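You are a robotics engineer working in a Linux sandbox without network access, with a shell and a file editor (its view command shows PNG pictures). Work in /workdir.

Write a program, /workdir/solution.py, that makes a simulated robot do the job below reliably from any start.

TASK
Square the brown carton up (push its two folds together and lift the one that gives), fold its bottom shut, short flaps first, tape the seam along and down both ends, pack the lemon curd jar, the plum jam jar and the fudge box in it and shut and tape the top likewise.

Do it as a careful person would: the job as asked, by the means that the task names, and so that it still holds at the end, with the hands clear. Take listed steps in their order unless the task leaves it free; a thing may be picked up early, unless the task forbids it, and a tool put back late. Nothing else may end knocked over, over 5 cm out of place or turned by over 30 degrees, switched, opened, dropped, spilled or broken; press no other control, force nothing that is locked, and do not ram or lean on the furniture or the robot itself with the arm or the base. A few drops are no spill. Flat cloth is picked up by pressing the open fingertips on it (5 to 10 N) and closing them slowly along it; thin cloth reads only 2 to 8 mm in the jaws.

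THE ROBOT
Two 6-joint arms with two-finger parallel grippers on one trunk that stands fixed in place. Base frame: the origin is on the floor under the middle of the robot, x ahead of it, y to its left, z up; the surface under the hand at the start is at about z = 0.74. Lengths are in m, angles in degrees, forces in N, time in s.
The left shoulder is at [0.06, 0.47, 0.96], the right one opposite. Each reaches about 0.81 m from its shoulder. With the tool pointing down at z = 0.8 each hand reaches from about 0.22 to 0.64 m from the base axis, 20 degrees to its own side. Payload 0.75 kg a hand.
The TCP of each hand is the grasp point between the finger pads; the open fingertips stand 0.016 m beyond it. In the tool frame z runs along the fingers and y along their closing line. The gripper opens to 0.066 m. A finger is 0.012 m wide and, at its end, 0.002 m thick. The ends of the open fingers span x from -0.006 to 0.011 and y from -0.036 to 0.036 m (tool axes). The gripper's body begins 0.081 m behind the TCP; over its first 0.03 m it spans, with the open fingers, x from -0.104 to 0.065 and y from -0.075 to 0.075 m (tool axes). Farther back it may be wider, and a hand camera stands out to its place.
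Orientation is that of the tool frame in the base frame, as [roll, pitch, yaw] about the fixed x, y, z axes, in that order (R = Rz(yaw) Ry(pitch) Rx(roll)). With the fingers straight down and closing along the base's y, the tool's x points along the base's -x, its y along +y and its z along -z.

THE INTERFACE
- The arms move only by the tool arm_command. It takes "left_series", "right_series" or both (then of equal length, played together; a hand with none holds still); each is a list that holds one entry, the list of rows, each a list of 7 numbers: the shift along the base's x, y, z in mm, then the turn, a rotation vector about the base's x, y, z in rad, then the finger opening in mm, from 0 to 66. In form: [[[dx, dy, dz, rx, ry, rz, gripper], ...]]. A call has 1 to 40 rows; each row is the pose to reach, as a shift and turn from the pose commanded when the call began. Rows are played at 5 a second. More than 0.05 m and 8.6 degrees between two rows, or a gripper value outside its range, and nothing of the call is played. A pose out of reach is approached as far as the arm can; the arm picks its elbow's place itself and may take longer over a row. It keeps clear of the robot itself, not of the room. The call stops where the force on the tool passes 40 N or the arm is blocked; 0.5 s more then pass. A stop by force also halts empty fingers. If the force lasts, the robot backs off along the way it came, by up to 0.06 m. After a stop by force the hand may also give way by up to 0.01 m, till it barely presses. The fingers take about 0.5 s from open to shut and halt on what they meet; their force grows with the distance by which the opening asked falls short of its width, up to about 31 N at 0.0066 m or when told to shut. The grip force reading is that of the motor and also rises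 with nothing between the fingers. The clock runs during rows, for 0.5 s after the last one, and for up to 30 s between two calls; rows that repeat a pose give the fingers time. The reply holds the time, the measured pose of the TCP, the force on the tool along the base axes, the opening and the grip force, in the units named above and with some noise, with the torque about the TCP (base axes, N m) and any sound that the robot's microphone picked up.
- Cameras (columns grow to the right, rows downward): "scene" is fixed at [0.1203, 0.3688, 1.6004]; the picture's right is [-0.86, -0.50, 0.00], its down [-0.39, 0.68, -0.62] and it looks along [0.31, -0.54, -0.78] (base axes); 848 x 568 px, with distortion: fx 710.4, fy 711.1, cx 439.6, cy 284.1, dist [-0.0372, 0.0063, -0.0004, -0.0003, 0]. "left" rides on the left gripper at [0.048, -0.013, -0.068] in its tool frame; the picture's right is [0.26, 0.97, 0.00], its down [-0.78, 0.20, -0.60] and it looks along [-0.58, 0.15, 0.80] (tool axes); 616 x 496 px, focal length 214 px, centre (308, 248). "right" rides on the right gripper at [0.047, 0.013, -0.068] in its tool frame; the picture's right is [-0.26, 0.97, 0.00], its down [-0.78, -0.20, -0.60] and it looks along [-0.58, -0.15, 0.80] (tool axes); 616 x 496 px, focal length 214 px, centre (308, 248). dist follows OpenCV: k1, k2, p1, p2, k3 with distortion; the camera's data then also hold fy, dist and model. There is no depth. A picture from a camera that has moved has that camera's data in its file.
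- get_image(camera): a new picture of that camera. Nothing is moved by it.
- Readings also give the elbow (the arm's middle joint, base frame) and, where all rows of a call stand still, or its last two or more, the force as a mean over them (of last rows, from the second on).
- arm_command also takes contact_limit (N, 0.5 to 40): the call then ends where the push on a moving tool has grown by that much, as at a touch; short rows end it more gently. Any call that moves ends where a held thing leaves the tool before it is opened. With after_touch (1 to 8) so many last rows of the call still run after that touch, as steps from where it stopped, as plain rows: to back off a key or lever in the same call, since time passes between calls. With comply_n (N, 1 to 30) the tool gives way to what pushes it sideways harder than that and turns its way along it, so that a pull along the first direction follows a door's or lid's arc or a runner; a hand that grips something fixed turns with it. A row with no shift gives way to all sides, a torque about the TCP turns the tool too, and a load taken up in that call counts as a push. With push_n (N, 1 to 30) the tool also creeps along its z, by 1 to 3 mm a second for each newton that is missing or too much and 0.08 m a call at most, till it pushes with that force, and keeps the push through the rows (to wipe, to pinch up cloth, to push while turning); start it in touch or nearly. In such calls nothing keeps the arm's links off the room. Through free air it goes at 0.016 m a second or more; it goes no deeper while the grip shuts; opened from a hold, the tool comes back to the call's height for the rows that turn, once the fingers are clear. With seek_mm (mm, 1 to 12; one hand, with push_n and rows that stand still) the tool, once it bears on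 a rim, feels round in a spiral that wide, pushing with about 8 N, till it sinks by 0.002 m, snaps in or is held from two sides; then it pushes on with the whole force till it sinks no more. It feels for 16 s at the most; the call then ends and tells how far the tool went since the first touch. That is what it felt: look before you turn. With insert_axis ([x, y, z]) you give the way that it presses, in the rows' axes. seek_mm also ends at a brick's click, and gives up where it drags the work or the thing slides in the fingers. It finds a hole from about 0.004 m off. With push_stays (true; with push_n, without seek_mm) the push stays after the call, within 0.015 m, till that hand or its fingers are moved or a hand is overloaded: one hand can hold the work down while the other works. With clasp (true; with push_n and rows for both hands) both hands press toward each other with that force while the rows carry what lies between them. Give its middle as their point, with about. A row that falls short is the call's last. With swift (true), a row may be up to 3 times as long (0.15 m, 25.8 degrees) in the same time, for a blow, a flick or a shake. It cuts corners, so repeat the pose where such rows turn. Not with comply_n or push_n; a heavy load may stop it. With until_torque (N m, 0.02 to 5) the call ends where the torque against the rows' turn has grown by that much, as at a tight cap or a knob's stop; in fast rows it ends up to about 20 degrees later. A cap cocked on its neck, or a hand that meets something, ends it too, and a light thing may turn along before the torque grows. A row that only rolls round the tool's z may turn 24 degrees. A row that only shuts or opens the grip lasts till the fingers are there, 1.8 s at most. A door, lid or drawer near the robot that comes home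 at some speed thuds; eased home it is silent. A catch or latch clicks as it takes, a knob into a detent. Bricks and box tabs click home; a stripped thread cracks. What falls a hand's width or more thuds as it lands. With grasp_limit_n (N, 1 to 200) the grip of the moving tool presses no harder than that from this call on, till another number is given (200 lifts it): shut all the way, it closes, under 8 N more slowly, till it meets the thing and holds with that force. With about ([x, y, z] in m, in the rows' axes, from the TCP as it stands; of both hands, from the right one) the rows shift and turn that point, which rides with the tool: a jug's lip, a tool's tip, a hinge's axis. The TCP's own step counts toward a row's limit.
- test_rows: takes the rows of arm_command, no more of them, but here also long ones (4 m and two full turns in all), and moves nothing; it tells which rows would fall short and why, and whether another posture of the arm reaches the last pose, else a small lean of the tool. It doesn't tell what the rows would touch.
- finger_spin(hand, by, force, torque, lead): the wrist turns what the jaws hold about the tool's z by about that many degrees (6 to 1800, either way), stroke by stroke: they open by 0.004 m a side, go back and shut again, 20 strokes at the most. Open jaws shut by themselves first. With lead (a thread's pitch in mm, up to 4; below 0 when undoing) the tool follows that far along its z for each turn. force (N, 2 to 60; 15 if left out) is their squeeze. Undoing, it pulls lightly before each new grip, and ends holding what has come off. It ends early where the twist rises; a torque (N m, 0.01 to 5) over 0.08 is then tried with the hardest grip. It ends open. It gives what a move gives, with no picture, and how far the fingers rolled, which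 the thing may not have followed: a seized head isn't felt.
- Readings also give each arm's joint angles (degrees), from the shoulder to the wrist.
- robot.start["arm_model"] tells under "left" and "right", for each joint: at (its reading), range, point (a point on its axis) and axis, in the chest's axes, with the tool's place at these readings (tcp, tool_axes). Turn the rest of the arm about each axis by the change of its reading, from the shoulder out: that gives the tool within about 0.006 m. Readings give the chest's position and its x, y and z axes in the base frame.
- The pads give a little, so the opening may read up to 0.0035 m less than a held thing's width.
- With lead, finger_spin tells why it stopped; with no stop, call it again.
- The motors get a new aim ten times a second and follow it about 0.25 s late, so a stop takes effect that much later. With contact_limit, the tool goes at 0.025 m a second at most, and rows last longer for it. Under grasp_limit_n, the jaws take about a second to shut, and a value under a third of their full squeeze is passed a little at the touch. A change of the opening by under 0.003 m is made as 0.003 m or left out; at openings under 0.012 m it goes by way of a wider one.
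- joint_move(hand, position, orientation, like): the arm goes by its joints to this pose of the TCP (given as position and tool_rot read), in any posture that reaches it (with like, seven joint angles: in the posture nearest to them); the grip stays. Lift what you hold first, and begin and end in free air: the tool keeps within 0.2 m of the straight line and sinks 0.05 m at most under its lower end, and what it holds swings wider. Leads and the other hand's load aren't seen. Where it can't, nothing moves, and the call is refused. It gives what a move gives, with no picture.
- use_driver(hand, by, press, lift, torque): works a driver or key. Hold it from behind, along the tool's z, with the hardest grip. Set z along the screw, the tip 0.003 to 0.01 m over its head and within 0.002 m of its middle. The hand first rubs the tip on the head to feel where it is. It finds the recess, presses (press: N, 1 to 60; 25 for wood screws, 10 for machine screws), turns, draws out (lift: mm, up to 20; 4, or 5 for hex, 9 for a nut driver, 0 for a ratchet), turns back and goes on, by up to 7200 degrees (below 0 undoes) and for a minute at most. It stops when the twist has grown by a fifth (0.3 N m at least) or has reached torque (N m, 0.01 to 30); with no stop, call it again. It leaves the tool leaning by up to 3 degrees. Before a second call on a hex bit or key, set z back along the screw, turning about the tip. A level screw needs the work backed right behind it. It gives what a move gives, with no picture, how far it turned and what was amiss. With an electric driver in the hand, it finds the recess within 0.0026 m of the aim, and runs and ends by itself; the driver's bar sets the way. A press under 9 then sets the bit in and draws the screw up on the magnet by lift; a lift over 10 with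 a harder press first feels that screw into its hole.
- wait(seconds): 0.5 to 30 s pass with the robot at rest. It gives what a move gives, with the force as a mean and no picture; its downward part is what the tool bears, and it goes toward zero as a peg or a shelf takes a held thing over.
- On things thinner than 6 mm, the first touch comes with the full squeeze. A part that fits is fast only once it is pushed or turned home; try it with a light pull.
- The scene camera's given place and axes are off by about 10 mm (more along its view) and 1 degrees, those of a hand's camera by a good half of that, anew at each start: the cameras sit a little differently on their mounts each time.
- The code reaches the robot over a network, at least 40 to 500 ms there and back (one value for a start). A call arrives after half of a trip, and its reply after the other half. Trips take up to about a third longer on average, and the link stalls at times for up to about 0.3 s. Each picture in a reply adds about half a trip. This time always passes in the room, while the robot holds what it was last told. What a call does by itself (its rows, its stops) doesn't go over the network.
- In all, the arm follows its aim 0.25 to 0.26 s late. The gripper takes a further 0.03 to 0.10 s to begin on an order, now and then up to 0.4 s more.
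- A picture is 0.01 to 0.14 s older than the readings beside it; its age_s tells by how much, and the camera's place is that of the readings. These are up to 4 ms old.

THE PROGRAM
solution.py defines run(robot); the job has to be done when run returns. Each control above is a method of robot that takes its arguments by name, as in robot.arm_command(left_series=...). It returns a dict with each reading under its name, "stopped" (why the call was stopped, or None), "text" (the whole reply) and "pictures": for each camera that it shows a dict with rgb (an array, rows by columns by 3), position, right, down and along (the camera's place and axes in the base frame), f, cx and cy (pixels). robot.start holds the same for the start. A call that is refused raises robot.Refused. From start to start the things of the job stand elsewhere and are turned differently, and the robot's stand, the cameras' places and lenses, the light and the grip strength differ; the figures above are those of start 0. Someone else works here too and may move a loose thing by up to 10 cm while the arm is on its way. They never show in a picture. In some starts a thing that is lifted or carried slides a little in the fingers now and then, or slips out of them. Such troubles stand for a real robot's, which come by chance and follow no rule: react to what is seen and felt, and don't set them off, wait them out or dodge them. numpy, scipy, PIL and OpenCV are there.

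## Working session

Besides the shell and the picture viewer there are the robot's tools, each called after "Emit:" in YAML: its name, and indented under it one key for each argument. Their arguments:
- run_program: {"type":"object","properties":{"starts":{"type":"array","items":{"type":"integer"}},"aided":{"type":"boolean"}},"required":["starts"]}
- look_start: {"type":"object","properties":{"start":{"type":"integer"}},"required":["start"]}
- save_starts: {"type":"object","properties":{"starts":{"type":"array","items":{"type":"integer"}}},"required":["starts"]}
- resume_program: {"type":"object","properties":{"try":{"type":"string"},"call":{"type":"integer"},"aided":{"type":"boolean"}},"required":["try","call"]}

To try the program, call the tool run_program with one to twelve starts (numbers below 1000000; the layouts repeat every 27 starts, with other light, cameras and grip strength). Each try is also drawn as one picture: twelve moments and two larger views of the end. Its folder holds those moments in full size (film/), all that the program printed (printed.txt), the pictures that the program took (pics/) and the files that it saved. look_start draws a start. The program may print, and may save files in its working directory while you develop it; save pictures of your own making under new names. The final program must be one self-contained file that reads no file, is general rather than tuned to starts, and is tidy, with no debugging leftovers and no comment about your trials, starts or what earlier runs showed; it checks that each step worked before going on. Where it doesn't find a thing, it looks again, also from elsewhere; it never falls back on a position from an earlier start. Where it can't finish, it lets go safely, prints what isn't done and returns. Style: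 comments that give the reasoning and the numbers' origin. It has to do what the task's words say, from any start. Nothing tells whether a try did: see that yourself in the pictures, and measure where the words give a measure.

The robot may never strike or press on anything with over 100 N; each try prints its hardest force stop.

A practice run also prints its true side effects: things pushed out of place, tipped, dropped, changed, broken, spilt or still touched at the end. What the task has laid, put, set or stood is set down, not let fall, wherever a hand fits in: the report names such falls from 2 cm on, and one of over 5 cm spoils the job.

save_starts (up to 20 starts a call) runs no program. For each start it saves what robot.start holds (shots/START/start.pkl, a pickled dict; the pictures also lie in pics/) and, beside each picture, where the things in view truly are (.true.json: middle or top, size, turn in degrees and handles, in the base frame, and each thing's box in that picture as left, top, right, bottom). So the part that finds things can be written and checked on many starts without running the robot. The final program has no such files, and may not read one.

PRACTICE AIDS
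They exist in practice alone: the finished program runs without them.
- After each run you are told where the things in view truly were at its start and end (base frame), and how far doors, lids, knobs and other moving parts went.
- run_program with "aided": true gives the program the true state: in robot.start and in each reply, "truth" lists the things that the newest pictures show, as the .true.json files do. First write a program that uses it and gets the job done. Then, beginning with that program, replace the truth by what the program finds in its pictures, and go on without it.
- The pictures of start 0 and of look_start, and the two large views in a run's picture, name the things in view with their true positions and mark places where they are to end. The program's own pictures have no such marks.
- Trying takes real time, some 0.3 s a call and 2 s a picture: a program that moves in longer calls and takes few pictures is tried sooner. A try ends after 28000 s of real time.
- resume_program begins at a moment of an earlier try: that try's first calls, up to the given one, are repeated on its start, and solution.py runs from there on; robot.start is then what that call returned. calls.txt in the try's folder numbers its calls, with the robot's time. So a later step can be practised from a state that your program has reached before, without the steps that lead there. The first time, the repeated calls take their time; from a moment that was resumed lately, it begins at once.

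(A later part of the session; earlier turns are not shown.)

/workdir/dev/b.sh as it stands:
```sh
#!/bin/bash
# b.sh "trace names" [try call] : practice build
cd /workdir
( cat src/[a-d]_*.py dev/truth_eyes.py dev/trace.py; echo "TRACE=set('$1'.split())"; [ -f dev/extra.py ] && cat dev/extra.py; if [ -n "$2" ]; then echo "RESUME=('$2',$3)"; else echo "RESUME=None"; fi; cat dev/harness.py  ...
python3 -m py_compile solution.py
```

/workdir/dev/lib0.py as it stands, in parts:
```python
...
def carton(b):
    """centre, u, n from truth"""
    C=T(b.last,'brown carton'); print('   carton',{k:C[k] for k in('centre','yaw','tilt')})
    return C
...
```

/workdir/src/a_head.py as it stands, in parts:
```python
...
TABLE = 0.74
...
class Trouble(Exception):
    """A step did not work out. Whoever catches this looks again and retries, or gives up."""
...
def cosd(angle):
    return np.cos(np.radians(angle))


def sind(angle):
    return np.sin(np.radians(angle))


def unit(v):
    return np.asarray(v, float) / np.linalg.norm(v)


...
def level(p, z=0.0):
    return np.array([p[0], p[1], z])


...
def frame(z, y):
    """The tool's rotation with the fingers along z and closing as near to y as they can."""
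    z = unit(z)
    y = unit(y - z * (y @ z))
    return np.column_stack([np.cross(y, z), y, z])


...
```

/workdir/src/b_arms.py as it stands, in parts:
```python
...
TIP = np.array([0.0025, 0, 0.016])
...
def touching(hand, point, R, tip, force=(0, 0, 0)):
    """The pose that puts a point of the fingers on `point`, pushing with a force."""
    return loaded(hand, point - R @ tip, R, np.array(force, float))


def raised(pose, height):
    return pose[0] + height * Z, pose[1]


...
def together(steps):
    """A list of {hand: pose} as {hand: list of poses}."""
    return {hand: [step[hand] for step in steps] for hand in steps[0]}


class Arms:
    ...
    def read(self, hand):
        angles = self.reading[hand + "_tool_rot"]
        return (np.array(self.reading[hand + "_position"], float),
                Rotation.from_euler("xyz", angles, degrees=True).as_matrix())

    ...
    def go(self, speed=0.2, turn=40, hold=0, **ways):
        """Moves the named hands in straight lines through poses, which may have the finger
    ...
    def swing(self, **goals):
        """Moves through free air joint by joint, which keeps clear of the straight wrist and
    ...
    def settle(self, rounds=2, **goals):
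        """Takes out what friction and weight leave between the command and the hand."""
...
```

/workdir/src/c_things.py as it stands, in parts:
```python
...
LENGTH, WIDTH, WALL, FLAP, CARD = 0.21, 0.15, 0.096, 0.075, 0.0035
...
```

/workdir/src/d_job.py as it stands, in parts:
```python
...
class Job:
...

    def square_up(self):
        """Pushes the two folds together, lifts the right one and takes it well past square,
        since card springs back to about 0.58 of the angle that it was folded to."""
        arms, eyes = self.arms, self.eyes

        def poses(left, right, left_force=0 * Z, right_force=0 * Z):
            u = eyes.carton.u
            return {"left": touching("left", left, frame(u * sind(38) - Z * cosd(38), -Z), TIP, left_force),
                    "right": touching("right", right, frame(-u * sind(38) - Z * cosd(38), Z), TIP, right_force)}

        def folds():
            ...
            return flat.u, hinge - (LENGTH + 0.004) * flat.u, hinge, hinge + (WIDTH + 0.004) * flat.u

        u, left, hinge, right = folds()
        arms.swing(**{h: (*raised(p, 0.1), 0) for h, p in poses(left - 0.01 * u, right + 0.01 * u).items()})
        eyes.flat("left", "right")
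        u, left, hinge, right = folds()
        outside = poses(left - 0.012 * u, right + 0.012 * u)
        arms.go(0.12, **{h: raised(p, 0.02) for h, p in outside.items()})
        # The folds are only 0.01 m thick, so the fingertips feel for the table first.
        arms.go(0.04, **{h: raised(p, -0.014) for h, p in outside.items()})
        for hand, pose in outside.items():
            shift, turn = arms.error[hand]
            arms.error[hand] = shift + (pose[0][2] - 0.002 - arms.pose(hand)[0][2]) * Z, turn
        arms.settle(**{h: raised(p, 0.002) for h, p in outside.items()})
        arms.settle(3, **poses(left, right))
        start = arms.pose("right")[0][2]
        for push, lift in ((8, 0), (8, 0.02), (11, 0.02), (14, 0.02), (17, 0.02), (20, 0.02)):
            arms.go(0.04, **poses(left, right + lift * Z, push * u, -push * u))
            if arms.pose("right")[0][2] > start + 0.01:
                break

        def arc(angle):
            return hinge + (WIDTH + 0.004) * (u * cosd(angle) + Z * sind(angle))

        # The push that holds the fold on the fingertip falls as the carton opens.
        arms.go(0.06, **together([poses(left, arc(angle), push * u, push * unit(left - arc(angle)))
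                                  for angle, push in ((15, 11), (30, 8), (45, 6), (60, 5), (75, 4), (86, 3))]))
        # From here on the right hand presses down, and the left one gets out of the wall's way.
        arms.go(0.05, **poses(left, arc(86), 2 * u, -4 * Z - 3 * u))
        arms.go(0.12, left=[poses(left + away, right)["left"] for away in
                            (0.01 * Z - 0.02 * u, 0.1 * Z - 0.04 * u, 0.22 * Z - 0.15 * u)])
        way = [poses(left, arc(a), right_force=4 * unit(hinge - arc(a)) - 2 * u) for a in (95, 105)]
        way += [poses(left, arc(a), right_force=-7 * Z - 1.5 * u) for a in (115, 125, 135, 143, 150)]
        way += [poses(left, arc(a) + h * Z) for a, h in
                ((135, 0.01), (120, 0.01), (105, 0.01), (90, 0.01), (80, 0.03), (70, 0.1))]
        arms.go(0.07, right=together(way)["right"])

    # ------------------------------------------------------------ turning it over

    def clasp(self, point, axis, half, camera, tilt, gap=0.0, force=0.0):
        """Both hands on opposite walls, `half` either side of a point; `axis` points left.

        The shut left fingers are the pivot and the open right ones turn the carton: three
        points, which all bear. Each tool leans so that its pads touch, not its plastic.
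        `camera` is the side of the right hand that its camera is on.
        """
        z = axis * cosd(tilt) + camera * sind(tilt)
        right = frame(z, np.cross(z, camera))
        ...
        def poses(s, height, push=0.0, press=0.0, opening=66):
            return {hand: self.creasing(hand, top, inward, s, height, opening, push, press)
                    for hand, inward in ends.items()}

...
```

```bash
cd /workdir; python3 - <<'E'
s=open('src/d_job.py').read()
old=s[s.index("        # The folds are only 0.01 m thick"):s.index("    # ------------------------------------------------------------ turning it over")]
new='''        # The folds are only 0.01 m thick, so the fingertips feel for the table first.
        arms.go(0.04, **{h: raised(p, -0.012) for h, p in outside.items()})
        for hand, pose in outside.items():
            shift, turn = arms.error[hand]
            arms.error[hand] = shift + (pose[0][2] - 0.002 - arms.pose(hand)[0][2]) * Z, turn
        arms.go(0.05, **{h: raised(p, 0.005) for h, p in outside.items()})
        arms.settle(1, **{h: raised(p, 0.002) for h, p in outside.items()})
        arms.settle(**poses(left, right))

        def arc(angle):
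            return hinge + (WIDTH + 0.004) * (u * cosd(angle) + Z * sind(angle))

        def pushing(*steps):
            arms.go(0.05, **together([poses(left, arc(angle), push * u, push * unit(left - arc(angle)))
                                      for angle, push in steps]))
            return np.linalg.norm(arms.pose("left")[0] - arms.pose("right")[0])

        # The blank gives at about 10 N; below that it only tips up whole. Opened by 30 degrees,
        # its folds are 0.012 m nearer each other.
        span = pushing((0, 8), (0, 13))
        if not any(pushing((10, push), (20, push), (30, push - 4)) < span - 0.006 for push in (15, 20, 25)):
            raise Trouble("the flat carton does not open")
        # The push that holds the fold on the fingertip falls as the carton opens.
        pushing((45, 6), (60, 5), (75, 4), (86, 3))
        # From here on the right hand presses down, and the left one gets out of the wall's way.
        arms.go(0.05, **poses(left, arc(86), 2 * u, -4 * Z - 3 * u))
        arms.go(0.12, left=[poses(left + away, right)["left"] for away in
                            (0.01 * Z - 0.02 * u, 0.1 * Z - 0.04 * u, 0.22 * Z - 0.15 * u)])
        way = [poses(left, arc(a), right_force=4 * unit(hinge - arc(a)) - 2 * u) for a in (95, 105)]
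        arms.go(0.07, right=together(way)["right"])
        # The walls stop at 135 degrees, and the fingertip then stays behind its arc.
        for angle in (115, 125, 131, 137, 143, 149):
            arms.go(0.07, right=poses(left, arc(angle), right_force=-7 * Z - 1.5 * u)["right"])
            if angle > 125 and arms.pose("right")[0][2] > poses(left, arc(angle))["right"][0][2] + 0.008:
                break
        arms.go(0.07, right=[poses(left, arc(a) + h * Z)["right"] for a, h in
                             ((130, 0.01), (120, 0.01), (105, 0.01), (90, 0.01), (80, 0.03), (70, 0.1))])

'''
s=s.replace(old,new)
s=s.replace("since card springs back to about 0.58 of the angle that it was folded to.","since card springs back to about two thirds of the angle that it was folded to.")
open('src/d_job.py','w').write(s)
E
cat > dev/tr <<'E'
slide_flat square_up turn_over crease shut_long_flaps tape pack spread_long_flaps draw_nearer turn_to_work_place
E
bash dev/b.sh "$(cat dev/tr)" 057_start11 120
```

```text
(no output)
```

Emit:
resume_program:
  try: "057_start11"
  call: 120
  aided: true

```text
start 11: the program ran to its end; ended at 178 s after 9 calls; force stops 1, the hardest at 40 N; side effects: none; picture: runs/058_start11/film.png
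truly, at the start (base frame, m): brown carton middle [0.494, -0.057, 0.742], turned -88.0 degrees; lemon curd jar middle [0.336, 0.157, 0.772], turned 67.0 degrees; brown carton inside top [0.452, -0.058, 0.818], turned -88.0 degrees; plum jam jar middle [0.69, 0.217, 0.772], turned 40.0 degrees; fudge box middle [0.558, 0.223, 0.757], turned 90.0 degrees; brown carton left bottom flap middle [0.411, -0.029, 0.748], turned to 0.0 degrees (shut 90.0, open 0.0); brown carton front bottom flap middle [0.408, -0.06, 0.742], turned to 0.0 degrees (shut 90.0, open 0.0); brown carton back bottom flap middle [0.413, -0.209, 0.751], turned to 0.0 degrees (shut 90.0, open 0.0); brown carton left wall middle [0.493, -0.027, 0.748], turned to 2.0 degrees (shut 90.0, open 0.0); brown carton right bottom flap middle [0.418, -0.239, 0.744], turned to -0.0 degrees (shut 90.0, open 0.0); brown carton back wall middle [0.499, -0.207, 0.751], turned to 178.0 degrees (shut 90.0, open 0.0); brown carton left top flap middle [0.576, -0.024, 0.748], turned to 0.0 degrees (shut 90.0, open 0.0); brown carton right wall middle [0.5, -0.237, 0.744], turned to 2.0 degrees (shut 90.0, open 0.0); brown carton front top flap middle [0.581, -0.054, 0.742], turned to 0.0 degrees (shut 90.0, open 0.0); brown carton back top flap middle [0.586, -0.204, 0.751], turned to 0.0 degrees (shut 90.0, open 0.0)
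truly, at the end (base frame, m): brown carton middle [0.386, 0.004, 0.742], turned -86.0 degrees; lemon curd jar middle [0.361, -0.794, 0.772], turned -104.0 degrees; brown carton inside top [0.344, 0.002, 0.818], turned -86.0 degrees; plum jam jar middle [0.363, -0.685, 0.772], turned -74.0 degrees; fudge box middle [0.47, -0.683, 0.757], turned -58.0 degrees; brown carton left wall middle [0.384, 0.034, 0.748], turned to 2.0 degrees (shut 90.0, open 0.0); brown carton left top flap middle [0.466, 0.04, 0.748], turned to 0.0 degrees (shut 90.0, open 0.0); brown carton left bottom flap middle [0.302, 0.029, 0.748], turned to 0.0 degrees (shut 90.0, open 0.0); brown carton front top flap middle [0.472, 0.01, 0.742], turned to 0.0 degrees (shut 90.0, open 0.0); brown carton right wall middle [0.398, -0.176, 0.744], turned to 2.0 degrees (shut 90.0, open 0.0); brown carton front bottom flap middle [0.3, -0.001, 0.742], turned to 0.2 degrees (shut 90.0, open 0.0); brown carton right top flap middle [0.48, -0.17, 0.744], turned to -0.1 degrees (shut 90.0, open 0.0); brown carton back wall middle [0.396, -0.145, 0.751], turned to 178.0 degrees (shut 90.0, open 0.0); brown carton right bottom flap middle [0.316, -0.181, 0.744], turned to 0.0 degrees (shut 90.0, open 0.0); brown carton back top flap middle [0.482, -0.14, 0.751], turned to 0.2 degrees (shut 90.0, open 0.0); brown carton back bottom flap middle [0.31, -0.151, 0.751], turned to 0.2 degrees (shut 90.0, open 0.0)
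truly, parts that move: brown carton left bottom flap turns from 90 (shut) to 0 (open) degrees: 0 at the start, 0 to 0 on the way, 0 at the end; brown carton front bottom flap turns from 90 (shut) to 0 (open) degrees: 0 at the start, 0 to 0.2 on the way, 0.2 at the end; brown carton back bottom flap turns from 90 (shut) to 0 (open) degrees: 0 at the start, 0 to 0.2 on the way, 0.2 at the end; brown carton left wall turns from 90 (shut) to 0 (open) degrees: 2 at the start, 2 to 2 on the way, 2 at the end; brown carton right bottom flap turns from 90 (shut) to 0 (open) degrees: -0 at the start, -0 to -0 on the way, 0 at the end; brown carton back wall turns from 90 (shut) to 0 (open) degrees: 178 at the start, 178 to 178 on the way, 178 at the end; brown carton left top flap turns from 90 (shut) to 0 (open) degrees: 0 at the start, 0 to 0 on the way, 0 at the end; brown carton right wall turns from 90 (shut) to 0 (open) degrees: 2 at the start, 2 to 2 on the way, 2 at the end
<run_path>.Trouble: stopped in row 7 (left hand): the force on the tool passed its limit at 40 N (the readings are from after the stop); the commanded pose is now the measured one
```

```bash
cd /workdir; sed -n '/live from here/,$p' runs/058_start11/out.txt | cut -c1-210
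```

```text
======== live from here
[120] square_up:596 l [395  97 779] e[-2  0  4] F[0 0 2] w0 r [ 430 -313  781] e[-3  1  7] F[ 0 -1  2] w0  C[0.406, -0.034, 0.742] y-85 t0 lw=2 
[121] square_up:598 l [394  99 751] e[-3  2  8] F[-11  11  18] w0 r [ 427 -314  755] e[-6  0 12] F[-14  -6  24] w0  C[0.406, -0.034, 0.742] y-85 t0 lw=2 
[122] square_up:602 l [392 100 753] e[-5  3 -6] F[ 1 -1 -2] w0 r [ 426 -315  755] e[-7 -1 -4] F[ 4 -1 -6] w0  C[0.406, -0.034, 0.742] y-85 t0 lw=2 
[123] square_up:603 l [396  98 756] e[-6  4 -7] F[-3  0 -2] w0 r [ 432 -315  758] e[-8 -2 -3] F[-4  0 -2] w0  C[0.406, -0.034, 0.742] y-85 t0 lw=2 
[124] square_up:604 l [401  84 762] e[-3  3  0] F[-6  4  3] w0 r [ 433 -302  760] e[-7 -3  3] F[-5 -1  3] w0  C[0.406, -0.034, 0.742] y-85 t0 lw=2 
[125] square_up:604 l [402  82 759] e[0 1 5] F[0 2 4] w0 r [ 434 -301  755] e[-5 -2  4] F[-5 -1  3] w0  C[0.406, -0.035, 0.742] y-85 t0 lw=2 
[126] square_up:616 l [401  83 759] e[21 25 -8] F[6 9 0] w0 r [ 428 -301  755] e[ 10 -31  -4] F[  8 -14  -3] w0  C[0.404, -0.034, 0.742] y-86 t0 lw=2 
[127] square_up:617 l [400  84 759] e[18 22 -7] F[ 4 10  3] w0 r [ 426 -292  826] e[ 10 -36  -6] F[  1 -16  -3] w0  C[0.403, -0.032, 0.762] y-86 t11 lw=2 
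[128] square_up:617 l [400  85 759] e[ 25  33 -11] F[ 3 16  0] w0 r [ 426 -291  826] e[ 16 -47  -7] F[  1 -20  -1] w0  C[0.403, -0.031, 0.762] y-86 t11 lw=2 
[129] TROUBLE in ['square_up', 'work'] 617 stopped in row 7 (left hand): the force on the tool passed its limit at 40 N (the readings are from after the stop); the commanded pose is now the measured one
[129] square_up:617 l [388  64 771] e[0 0 0] F[ 1 -1  1] w0 r [ 416 -274  793] e[0 0 0] F[ 2  0 -3] w0  C[0.386, 0.004, 0.742] y-86 t0 lw=2 
Traceback (most recent call last):
  File "solution.py", line 1210, in run
    try: _run(REC)
         ~~~~^^^^^
  File "solution.py", line 1048, in run
    Job(robot).work()
    ~~~~~~~~~~~~~~~^^
  File "solution.py", line 1027, in work
    self.square_up()
    ~~~~~~~~~~~~~~^^
  File "solution.py", line 617, in square_up
    if not any(pushing((10, push), (20, push), (30, push - 4)) < span - 0.006 for push in (15, 20, 25)):
           ~~~^^^^^^^^^^^^^^^^^^^^^^^^^^^^^^^^^^^^^^^^^^^^^^^^^^^^^^^^^^^^^^^^^^^^^^^^^^^^^^^^^^^^^^^^^
  File "solution.py", line 617, in <genexpr>
    if not any(pushing((10, push), (20, push), (30, push - 4)) < span - 0.006 for push in (15, 20, 25)):
               ~~~~~~~^^^^^^^^^^^^^^^^^^^^^^^^^^^^^^^^^^^^^^^^
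  File "solution.py", line 610, in pushing
    arms.go(0.05, **together([poses(left, arc(angle), push * u, push * unit(left - arc(angle)))
    ~~~~~~~^^^^^^^^^^^^^^^^^^^^^^^^^^^^^^^^^^^^^^^^^^^^^^^^^^^^^^^^^^^^^^^^^^^^^^^^^^^^^^^^^^^^
  File "solution.py", line 227, in go
    self.play({hand: way[first:first + 40] for hand, way in rows.items()})
    ~~~~~~~~~^^^^^^^^^^^^^^^^^^^^^^^^^^^^^^^^^^^^^^^^^^^^^^^^^^^^^^^^^^^^^
  File "solution.py", line 1140, in _traced
    try: _play(s,rows,**kw)
         ~~~~~^^^^^^^^^^^^^
  File "solution.py", line 247, in play
    raise Trouble(self.reading["stopped"] or "a pose was out of reach")
<run_path>.Trouble: stopped in row 7 (left hand): the force on the tool passed its limit at 40 N (the readings are from after the stop); the commanded pose is now the measured one
```

```bash
cd /workdir; python3 - <<'E'
s=open('src/d_job.py').read()
old=s[s.index("    def square_up(self):"):s.index("        # The push that holds the fold on the fingertip falls")]
new='''    def square_up(self, opening=12):
        """Pushes the two folds together, lifts the right one and takes it well past square,
        since card springs back to about two thirds of the angle that it was folded to.

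        The push opens the blank only if it acts within a millimetre or two of both folds' inner
        corners, 0.0035 and 0.009 m above the table. No arm here is that exact, so each lower
        fingertip rests on the table and the right hand's `opening` sets the upper one's height.
        """
        arms, eyes = self.arms, self.eyes
        edges = {"left": 0.002, "right": 0.002 + opening / 2000}    # of the upper fingers, from TIP

        def poses(left, right, left_force=0 * Z, right_force=0 * Z):
            u = eyes.carton.u
            return {"left": (*touching("left", left, frame(u * sind(38) - Z * cosd(38), -Z),
                                       TIP - edges["left"] * Y, left_force), 0),
                    "right": (*touching("right", right, frame(-u * sind(38) - Z * cosd(38), Z),
                                        TIP + edges["right"] * Y, right_force), opening)}

        def folds():
            flat = eyes.carton
            hinge = level(flat.centre + LENGTH / 2 * flat.u, TABLE + CARD)
            return (flat.u, level(hinge - LENGTH * flat.u, TABLE + 2 * edges["left"] * sind(38)), hinge,
                    level(hinge + WIDTH * flat.u, TABLE + 2 * edges["right"] * sind(38)))

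        u, left, hinge, right = folds()
        arms.swing(**poses(left - 0.01 * u + 0.1 * Z, right + 0.01 * u + 0.1 * Z))
        eyes.flat("left", "right")
        u, left, hinge, right = folds()
        outside = left - 0.014 * u, right + 0.014 * u
        arms.go(0.12, **poses(*(place + 0.02 * Z for place in outside)))
        arms.go(0.04, **poses(*outside, -6 * Z, -6 * Z))
        for hand, pose in poses(*outside).items():
            shift, turn = arms.error[hand]
            arms.error[hand] = shift + (pose[0][2] - arms.pose(hand)[0][2]) * Z, turn

        def arc(angle):
            return hinge + WIDTH * (u * cosd(angle) + Z * sind(angle))

        def pushing(*steps):
            arms.go(0.05, **together([poses(left, arc(angle) if angle else right, push * u - 4 * Z,
                                            push * unit(left - arc(angle)) - 4 * Z * (angle == 0))
                                      for angle, push in steps]))
            return np.linalg.norm(arms.pose("left")[0] - arms.pose("right")[0])

        # The blank gives at about 10 N; below that it only tips up whole. Opened by 30 degrees,
        # its folds are 0.012 m nearer each other.
        span = pushing((0, 0), (0, 13))
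        if not any(pushing((10, push), (20, push), (30, push - 4)) < span - 0.006 for push in (15, 21)):
            raise Trouble("the flat carton does not open")
'''
s=s.replace(old,new)
open('src/d_job.py','w').write(s)
E
bash dev/b.sh "$(cat dev/tr)" 057_start11 115
```

```text
(no output)
```

Emit:
resume_program:
  try: "057_start11"
  call: 115
  aided: true

```text
start 11: the program ran to its end; ended at 167 s after 7 calls; force stops 1, the hardest at 40 N; side effects: none; picture: runs/059_start11/film.png
truly, at the start (base frame, m): brown carton middle [0.494, -0.057, 0.742], turned -88.0 degrees; lemon curd jar middle [0.336, 0.157, 0.772], turned 67.0 degrees; brown carton inside top [0.452, -0.058, 0.818], turned -88.0 degrees; plum jam jar middle [0.69, 0.217, 0.772], turned 40.0 degrees; fudge box middle [0.558, 0.223, 0.757], turned 90.0 degrees; brown carton left bottom flap middle [0.411, -0.029, 0.748], turned to 0.0 degrees (shut 90.0, open 0.0); brown carton front bottom flap middle [0.408, -0.06, 0.742], turned to 0.0 degrees (shut 90.0, open 0.0); brown carton back bottom flap middle [0.413, -0.209, 0.751], turned to 0.0 degrees (shut 90.0, open 0.0); brown carton left wall middle [0.493, -0.027, 0.748], turned to 2.0 degrees (shut 90.0, open 0.0); brown carton right bottom flap middle [0.418, -0.239, 0.744], turned to -0.0 degrees (shut 90.0, open 0.0); brown carton back wall middle [0.499, -0.207, 0.751], turned to 178.0 degrees (shut 90.0, open 0.0); brown carton left top flap middle [0.576, -0.024, 0.748], turned to 0.0 degrees (shut 90.0, open 0.0); brown carton right wall middle [0.5, -0.237, 0.744], turned to 2.0 degrees (shut 90.0, open 0.0); brown carton front top flap middle [0.581, -0.054, 0.742], turned to 0.0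 degrees (shut 90.0, open 0.0); brown carton back top flap middle [0.586, -0.204, 0.751], turned to 0.0 degrees (shut 90.0, open 0.0)
truly, at the end (base frame, m): brown carton middle [0.406, -0.034, 0.742], turned -85.0 degrees; brown carton inside top [0.364, -0.038, 0.818], turned -85.0 degrees; fudge box middle [0.47, -0.683, 0.757], turned -58.0 degrees; brown carton left wall middle [0.403, -0.004, 0.748], turned to 2.0 degrees (shut 90.0, open 0.0); brown carton right wall middle [0.421, -0.214, 0.744], turned to 2.0 degrees (shut 90.0, open 0.0); brown carton right bottom flap middle [0.339, -0.221, 0.744], turned to 0.0 degrees (shut 90.0, open 0.0); brown carton left top flap middle [0.485, 0.003, 0.748], turned to 0.0 degrees (shut 90.0, open 0.0); brown carton left bottom flap middle [0.321, -0.011, 0.748], turned to 0.0 degrees (shut 90.0, open 0.0); brown carton back wall middle [0.419, -0.183, 0.751], turned to 178.0 degrees (shut 90.0, open 0.0); brown carton back bottom flap middle [0.333, -0.191, 0.751], turned to 0.0 degrees (shut 90.0, open 0.0); brown carton front top flap middle [0.492, -0.027, 0.742], turned to 0.0 degrees (shut 90.0, open 0.0); brown carton front bottom flap middle [0.32, -0.041, 0.742], turned to 0.1 degrees (shut 90.0, open 0.0); brown carton back top flap middle [0.505, -0.176, 0.751], turned to 0.0 degrees (shut 90.0, open 0.0); red tape gun middle [0.549, -0.487, 0.769], turned -13.0 degrees; carton leaflet middle [0.812, -0.106, 0.873], turned -85.0 degrees
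truly, parts that move: brown carton left bottom flap turns from 90 (shut) to 0 (open) degrees: 0 at the start, 0 to 0 on the way, 0 at the end; brown carton front bottom flap turns from 90 (shut) to 0 (open) degrees: 0 at the start, 0 to 0.1 on the way, 0.1 at the end; brown carton back bottom flap turns from 90 (shut) to 0 (open) degrees: 0 at the start, 0 to 0 on the way, 0 at the end; brown carton left wall turns from 90 (shut) to 0 (open) degrees: 2 at the start, 2 to 2 on the way, 2 at the end; brown carton right bottom flap turns from 90 (shut) to 0 (open) degrees: -0 at the start, -0 to -0 on the way, 0 at the end; brown carton back wall turns from 90 (shut) to 0 (open) degrees: 178 at the start, 178 to 178 on the way, 178 at the end; brown carton left top flap turns from 90 (shut) to 0 (open) degrees: 0 at the start, 0 to 0 on the way, 0 at the end; brown carton right wall turns from 90 (shut) to 0 (open) degrees: 2 at the start, 2 to 2 on the way, 2 at the end
<run_path>.Trouble: stopped in row 3 (left hand): the force on the tool passed its limit at 40 N (the readings are from after the stop); the commanded pose is now the measured one
```

```bash
cd /workdir; sed -n '/live from here/,$p' runs/059_start11/out.txt | grep -v "^   *[~^]\|^  File" | cut -c1-210
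```

```text
======== live from here
[115] t=153.8 look ('flat',) C[0.406, -0.034, 0.742] y-85 t0 lw=2 
[116] square_up:601 l [394  97 853] e[-4  4 -1] F[-5  3  2] w0 r [ 430 -314  855] e[-3 -1 -2] F[ 8  0 -3] w12  C[0.406, -0.034, 0.742] y-85 t0 lw=2 
[119] t=162.1 look ('flat',) C[0.406, -0.034, 0.742] y-85 t0 lw=2 
[120] square_up:605 l [395  95 779] e[-2 -1  5] F[ 1 -1  3] w0 r [ 431 -318  785] e[-3  0  7] F[ 1 -1  3] w12  C[0.406, -0.034, 0.742] y-85 t0 lw=2 
[121] square_up:606 l [393 100 751] e[ 0 -1 10] F[-3  4 12] w0 r [ 426 -320  759] e[-3  0 10] F[-6 -4 15] w11  C[0.406, -0.034, 0.742] y-85 t0 lw=2 
[122] TROUBLE in ['square_up', 'work'] 622 stopped in row 3 (left hand): the force on the tool passed its limit at 40 N (the readings are from after the stop); the commanded pose is now the measured one
[122] square_up:622 l [395  96 757] e[0 0 0] F[ 2 -1  0] w0 r [ 426 -320  758] e[0 0 0] F[0 0 2] w11  C[0.406, -0.034, 0.742] y-85 t0 lw=2 
Traceback (most recent call last):
<run_path>.Trouble: stopped in row 3 (left hand): the force on the tool passed its limit at 40 N (the readings are from after the stop); the commanded pose is now the measured one
```

```bash
cd /workdir && wc -l src/*.py dev/*.py && cat src/a_head.py src/b_arms.py
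```

```text
    79 src/a_head.py
   214 src/b_arms.py
    63 src/c_things.py
   698 src/d_job.py
    20 dev/base.py
     8 dev/calls.py
    60 dev/dry.py
    25 dev/e1.py
    27 dev/e10.py
    40 dev/e11.py
    28 dev/e12.py
    36 dev/e2.py
    46 dev/e3.py
    17 dev/e4.py
    47 dev/e5.py
    35 dev/e6.py
    41 dev/e7.py
    44 dev/e7_straddle.py
    50 dev/e8.py
    42 dev/e9.py
    80 dev/f1.py
    16 dev/fitk.py
    51 dev/g1.py
    52 dev/harness.py
   188 dev/lib0.py
    49 dev/mock.py
    11 dev/mockr.py
    19 dev/mont.py
    18 dev/plan.py
    16 dev/top.py
    28 dev/trace.py
    81 dev/truth_eyes.py
    11 dev/viz.py
    10 dev/zoom.py
  2250 total
"""Square up a flat carton, tape its bottom, pack three goods, and tape its top.

The order of work:
  1. The goods wait on the free table beyond the tape gun, so that both hands have room.
  2. The flat carton is slid to where both arms reach its folds, and squared up.
  3. It is stood bottom up; the bottom is shut, short flaps first, and taped.
  4. It is turned over and packed; the top is shut and taped, and the gun is put back.

Lengths are in m, angles in degrees, forces in N and finger openings in mm. A pose is
(position, rotation matrix). For the carton, u runs along its length and n = Z x u.
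"""
import cv2
import numpy as np
from scipy.spatial.transform import Rotation

X, Y, Z = np.eye(3)
TABLE = 0.74
SIDE = {"left": 1, "right": -1}


class Trouble(Exception):
    """A step did not work out. Whoever catches this looks again and retries, or gives up."""


# ---------------------------------------------------------------- geometry

def cosd(angle):
    return np.cos(np.radians(angle))


def sind(angle):
    return np.sin(np.radians(angle))


def unit(v):
    return np.asarray(v, float) / np.linalg.norm(v)


def heading(yaw):
    return np.array([cosd(yaw), sind(yaw), 0.0])


def yaw_of(v):
    return np.degrees(np.arctan2(v[1], v[0]))


def wrap(angle, period=360):
    return (angle + period / 2) % period - period / 2


def level(p, z=0.0):
    return np.array([p[0], p[1], z])


def from_vector(v):
    return cv2.Rodrigues(np.array(v, float))[0]


def to_vector(R):
    return Rotation.from_matrix(R).as_rotvec()


def about(axis, angle):
    return from_vector(unit(axis) * np.radians(angle))


def frame(z, y):
    """The tool's rotation with the fingers along z and closing as near to y as they can."""
    z = unit(z)
    y = unit(y - z * (y @ z))
    return np.column_stack([np.cross(y, z), y, z])


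def slanted(ahead, dip, camera_up):
    """Fingers side by side that point along `ahead` and dip below it by an angle."""
    z = ahead * cosd(dip) - Z * sind(dip)
    return frame(z, np.cross(ahead, Z) * (1 if camera_up else -1))


# ---------------------------------------------------------------- the arms

# The links, from robot.start["arm_model"]. The third joint does not exist on these arms.
UPPER_ARM, FOREARM, HAND = np.array([0.06, 0, 0.3]), 0.3, 0.1997
LOW = np.array([-175, -104, -1, 2, -175, -105, -175])
HIGH = np.array([175, 70, 1, 178, 175, 126, 175])
# Joint stiffness in N m/rad, from how far the readings trail the command under known loads.
STIFFNESS = np.array([68, 140, 1, 250, 40, 55, 5.0])
# Points on the fingertips' ends, in tool axes: their middle, and the edge where the rubber
# pad comes to the end. The other edge is slippery plastic.
TIP = np.array([0.0025, 0, 0.016])
PAD_EDGE = np.array([-0.006, 0, 0.016])


def shoulder(hand):
    return np.array([0.06, 0.47 * SIDE[hand], 0.96])


def forward(hand, q):
    mirror = -SIDE[hand]
    waist = about(Z, mirror * q[0])
    forearm = waist @ about(Y, q[1] + q[3])
    R = forearm @ about(Z, mirror * q[4]) @ about(Y, q[5]) @ about(Z, mirror * q[6])
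    elbow = shoulder(hand) + waist @ about(Y, q[1]) @ UPPER_ARM
    return elbow + FOREARM * forearm[:, 2] + HAND * R[:, 2], R


def inverse(hand, p, R):
    """The joint angles for a pose, with the elbow up and the wrist bent forward."""
    w = p - HAND * R[:, 2] - shoulder(hand)
    upper = np.linalg.norm(UPPER_ARM)
    bend = (w @ w - upper ** 2 - FOREARM ** 2) / (2 * upper * FOREARM)
    if abs(bend) > 1:
        raise Trouble(f"the {hand} hand cannot reach {np.round(p, 2)}")
    elbow, offset = np.degrees(np.arccos(bend)), yaw_of(UPPER_ARM[[2, 0]])
    lift = (yaw_of([w[2], np.hypot(w[0], w[1])]) - offset
            - yaw_of([upper + FOREARM * bend, FOREARM * sind(elbow)]))
    W = (about(Z, yaw_of(w)) @ about(Y, lift + elbow + offset)).T @ R
    mirror = -SIDE[hand]
    return np.array([mirror * yaw_of(w), lift, 0, elbow + offset, mirror * yaw_of(W[:, 2]),
                     np.degrees(np.arccos(np.clip(W[2, 2], -1, 1))),
                     mirror * yaw_of([-W[2, 0], W[2, 1]])])


def comfort(hand, *poses):
    """The least margin of these poses, up to 30: in degrees from the joints' limits and from
    the straight wrist, where the arm stalls, and in steps of 2 mm from the arm's full stretch
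    (0.606 m from shoulder to wrist). A margin of 10 is enough to work with."""
    margins = [30]
    for p, R, *_ in poses:
        margins.append((0.605 - np.linalg.norm(p - HAND * R[:, 2] - shoulder(hand))) / 0.002)
        if margins[-1] > 0:
            q = inverse(hand, p, R)
            margins += [q[5] - 8, *np.delete(np.minimum(q - LOW, HIGH - q), 2)]
    return min(margins)


def loaded(hand, p, R, force, moment=(0, 0, 0)):
    """The pose to command so that the soft joints push with this force when the tool is at p."""
    q = inverse(hand, p, R)
    give = np.zeros(7)
    for joint in (0, 1, 3, 4, 5, 6):
        p1, R1 = forward(hand, q + 0.01 * np.eye(7)[joint])
        torque = ((p1 - p) @ force + to_vector(R1 @ R.T) @ moment) / np.radians(0.01)
        give[joint] = np.degrees(torque / STIFFNESS[joint])
    return forward(hand, q + give)


def touching(hand, point, R, tip, force=(0, 0, 0)):
    """The pose that puts a point of the fingers on `point`, pushing with a force."""
    return loaded(hand, point - R @ tip, R, np.array(force, float))


def raised(pose, height):
    return pose[0] + height * Z, pose[1]


def swung(hand, pose, yaw):
    """The pose turned with the arm's waist, until the arm points at this yaw."""
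    turn = about(Z, yaw - yaw_of(pose[0] - HAND * pose[1][:, 2] - shoulder(hand)))
    return shoulder(hand) + turn @ (pose[0] - shoulder(hand)), turn @ pose[1]


def together(steps):
    """A list of {hand: pose} as {hand: list of poses}."""
    return {hand: [step[hand] for step in steps] for hand in steps[0]}


class Arms:
    """Moves the hands to poses in the room.

    The hands truly lie some millimetres and degrees from where they are read. `error` holds
    that difference as the pictures last showed it, and every command makes up for it.
    """

    def __init__(self, robot):
        self.robot = robot
        self.reading = robot.start
        self.command = {hand: self.read(hand) for hand in SIDE}
        self.opening = {hand: min(66, self.width(hand)) for hand in SIDE}
        self.error = {hand: (np.zeros(3), np.eye(3)) for hand in SIDE}
        self.gentle = dict.fromkeys(SIDE, False)
        self.sounds = []

    def read(self, hand):
        angles = self.reading[hand + "_tool_rot"]
        return (np.array(self.reading[hand + "_position"], float),
                Rotation.from_euler("xyz", angles, degrees=True).as_matrix())

    def width(self, hand):
        return 1000 * self.reading[hand + "_gripper_width"]

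    def in_room(self, hand, pose):
        shift, turn = self.error[hand]
        return pose[0] + shift, turn @ pose[1]

    def as_read(self, hand, pose):
        shift, turn = self.error[hand]
        return pose[0] - shift, turn.T @ pose[1]

    def pose(self, hand):
        """Where the hand has got to."""
        return self.in_room(hand, self.read(hand))

    def aim(self, hand):
        """Where the hand was last told to go."""
        return self.in_room(hand, self.command[hand])

    def go(self, speed=0.2, turn=40, hold=0, **ways):
        """Moves the named hands in straight lines through poses, which may have the finger
        opening as a third entry. `hold` repeats the last row, to give the fingers time."""
        ways = {hand: way if isinstance(way, list) else [way] for hand, way in ways.items()}
        rows = {hand: [(*self.command[hand], self.opening[hand])] for hand in ways}
        for i in range(max(map(len, ways.values()))):
            legs = {}
            for hand, way in ways.items():
                goal, (p0, R0, opening) = way[min(i, len(way) - 1)], rows[hand][-1]
                p1, R1 = self.as_read(hand, goal)
                legs[hand] = p0, R0, p1 - p0, to_vector(R1 @ R0.T), (*goal, opening)[2]
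            seconds = max(max(np.linalg.norm(leg[2]) / speed,
                              np.degrees(np.linalg.norm(leg[3])) / turn) for leg in legs.values())
            count = max(1, int(np.ceil(5 * seconds - 1e-6)))
            for hand, (p0, R0, shift, spin, opening) in legs.items():
                rows[hand] += [(p0 + f * shift, from_vector(f * spin) @ R0, opening)
                               for f in np.arange(1, count + 1) / count]
        rows = {hand: way[1:] + way[-1:] * hold for hand, way in rows.items()}
        for first in range(0, max(map(len, rows.values())), 40):
            self.play({hand: way[first:first + 40] for hand, way in rows.items()})

    def play(self, rows, **series):
        for hand, way in rows.items():
            p0, R0 = self.command[hand]
            series[hand + "_series"] = [[np.r_[1000 * (p - p0), to_vector(R @ R0.T), opening].tolist()
                                         for p, R, opening in way]]
        try:
            self.reading = self.robot.arm_command(**series)
        except self.robot.Refused as refusal:
            raise Trouble(f"a move was refused: {refusal}")
        for hand, way in rows.items():
            self.command[hand], self.opening[hand] = way[-1][:2], way[-1][2]
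        text = self.reading["text"]
        for line in text.splitlines():
            if line.startswith("heard:"):
                self.sounds += line[6:].replace(",", " ").split()
        if self.reading["stopped"] or "out of reach" in text:
            # The robot then takes the measured poses as the commanded ones.
            self.command = {hand: self.read(hand) for hand in SIDE}
            raise Trouble(self.reading["stopped"] or "a pose was out of reach")

    def swing(self, **goals):
        """Moves through free air joint by joint, which keeps clear of the straight wrist and
        of the joints' limits. The tool never dips below the lower end of its way."""
        ends = {hand: (inverse(hand, *self.aim(hand)), inverse(hand, *goal[:2]))
                for hand, goal in goals.items()}
        count = int(max(np.abs(q1 - q0).max() for q0, q1 in ends.values()) / 12) + 1
        ways = {}
        for hand, (q0, q1) in ends.items():
            floor = min(self.aim(hand)[0][2], goals[hand][0][2])
            poses = [forward(hand, q0 + (q1 - q0) * (i + 1) / count) for i in range(count)]
            ways[hand] = [(level(p, max(p[2], floor)), R, *goals[hand][2:]) for p, R in poses]
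        self.go(speed=0.245, turn=42.5, **ways)

    def settle(self, rounds=2, **goals):
        """Takes out what friction and weight leave between the command and the hand."""
        for _ in range(rounds):
            miss = {hand: goal[0] - self.pose(hand)[0] for hand, goal in goals.items()}
            if max(np.linalg.norm(m) for m in miss.values()) < 0.002:
                break
            self.go(speed=0.05, **{hand: (self.aim(hand)[0] + miss[hand], *goal[1:])
                                   for hand, goal in goals.items()})

    def shift(self, speed=0.15, **shifts):
        self.go(speed, **{hand: (self.aim(hand)[0] + shift, self.aim(hand)[1])
                          for hand, shift in shifts.items()})

    def rise(self, height, hands=SIDE):
        """Lifts the hands that are below this height straight up to it."""
        gaps = {hand: height - self.aim(hand)[0][2] for hand in hands}
        shifts = {hand: gap * Z for hand, gap in gaps.items() if gap > 0.005}
        if shifts:
            self.shift(**shifts)

    def grip(self, hand, force=200):
        """Shuts the fingers, with no more than this force."""
        self.play({hand: [(*self.command[hand], 0)] * 3}, grasp_limit_n=force)
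        self.gentle[hand] = force < 200

    def release(self, hand, opening=66):
        self.play({hand: [(*self.command[hand], opening)] * 3})
        if self.gentle[hand]:    # the limit is lifted only once the fingers are off the thing
            self.play({hand: [(*self.command[hand], opening)]}, grasp_limit_n=200)
            self.gentle[hand] = False
```

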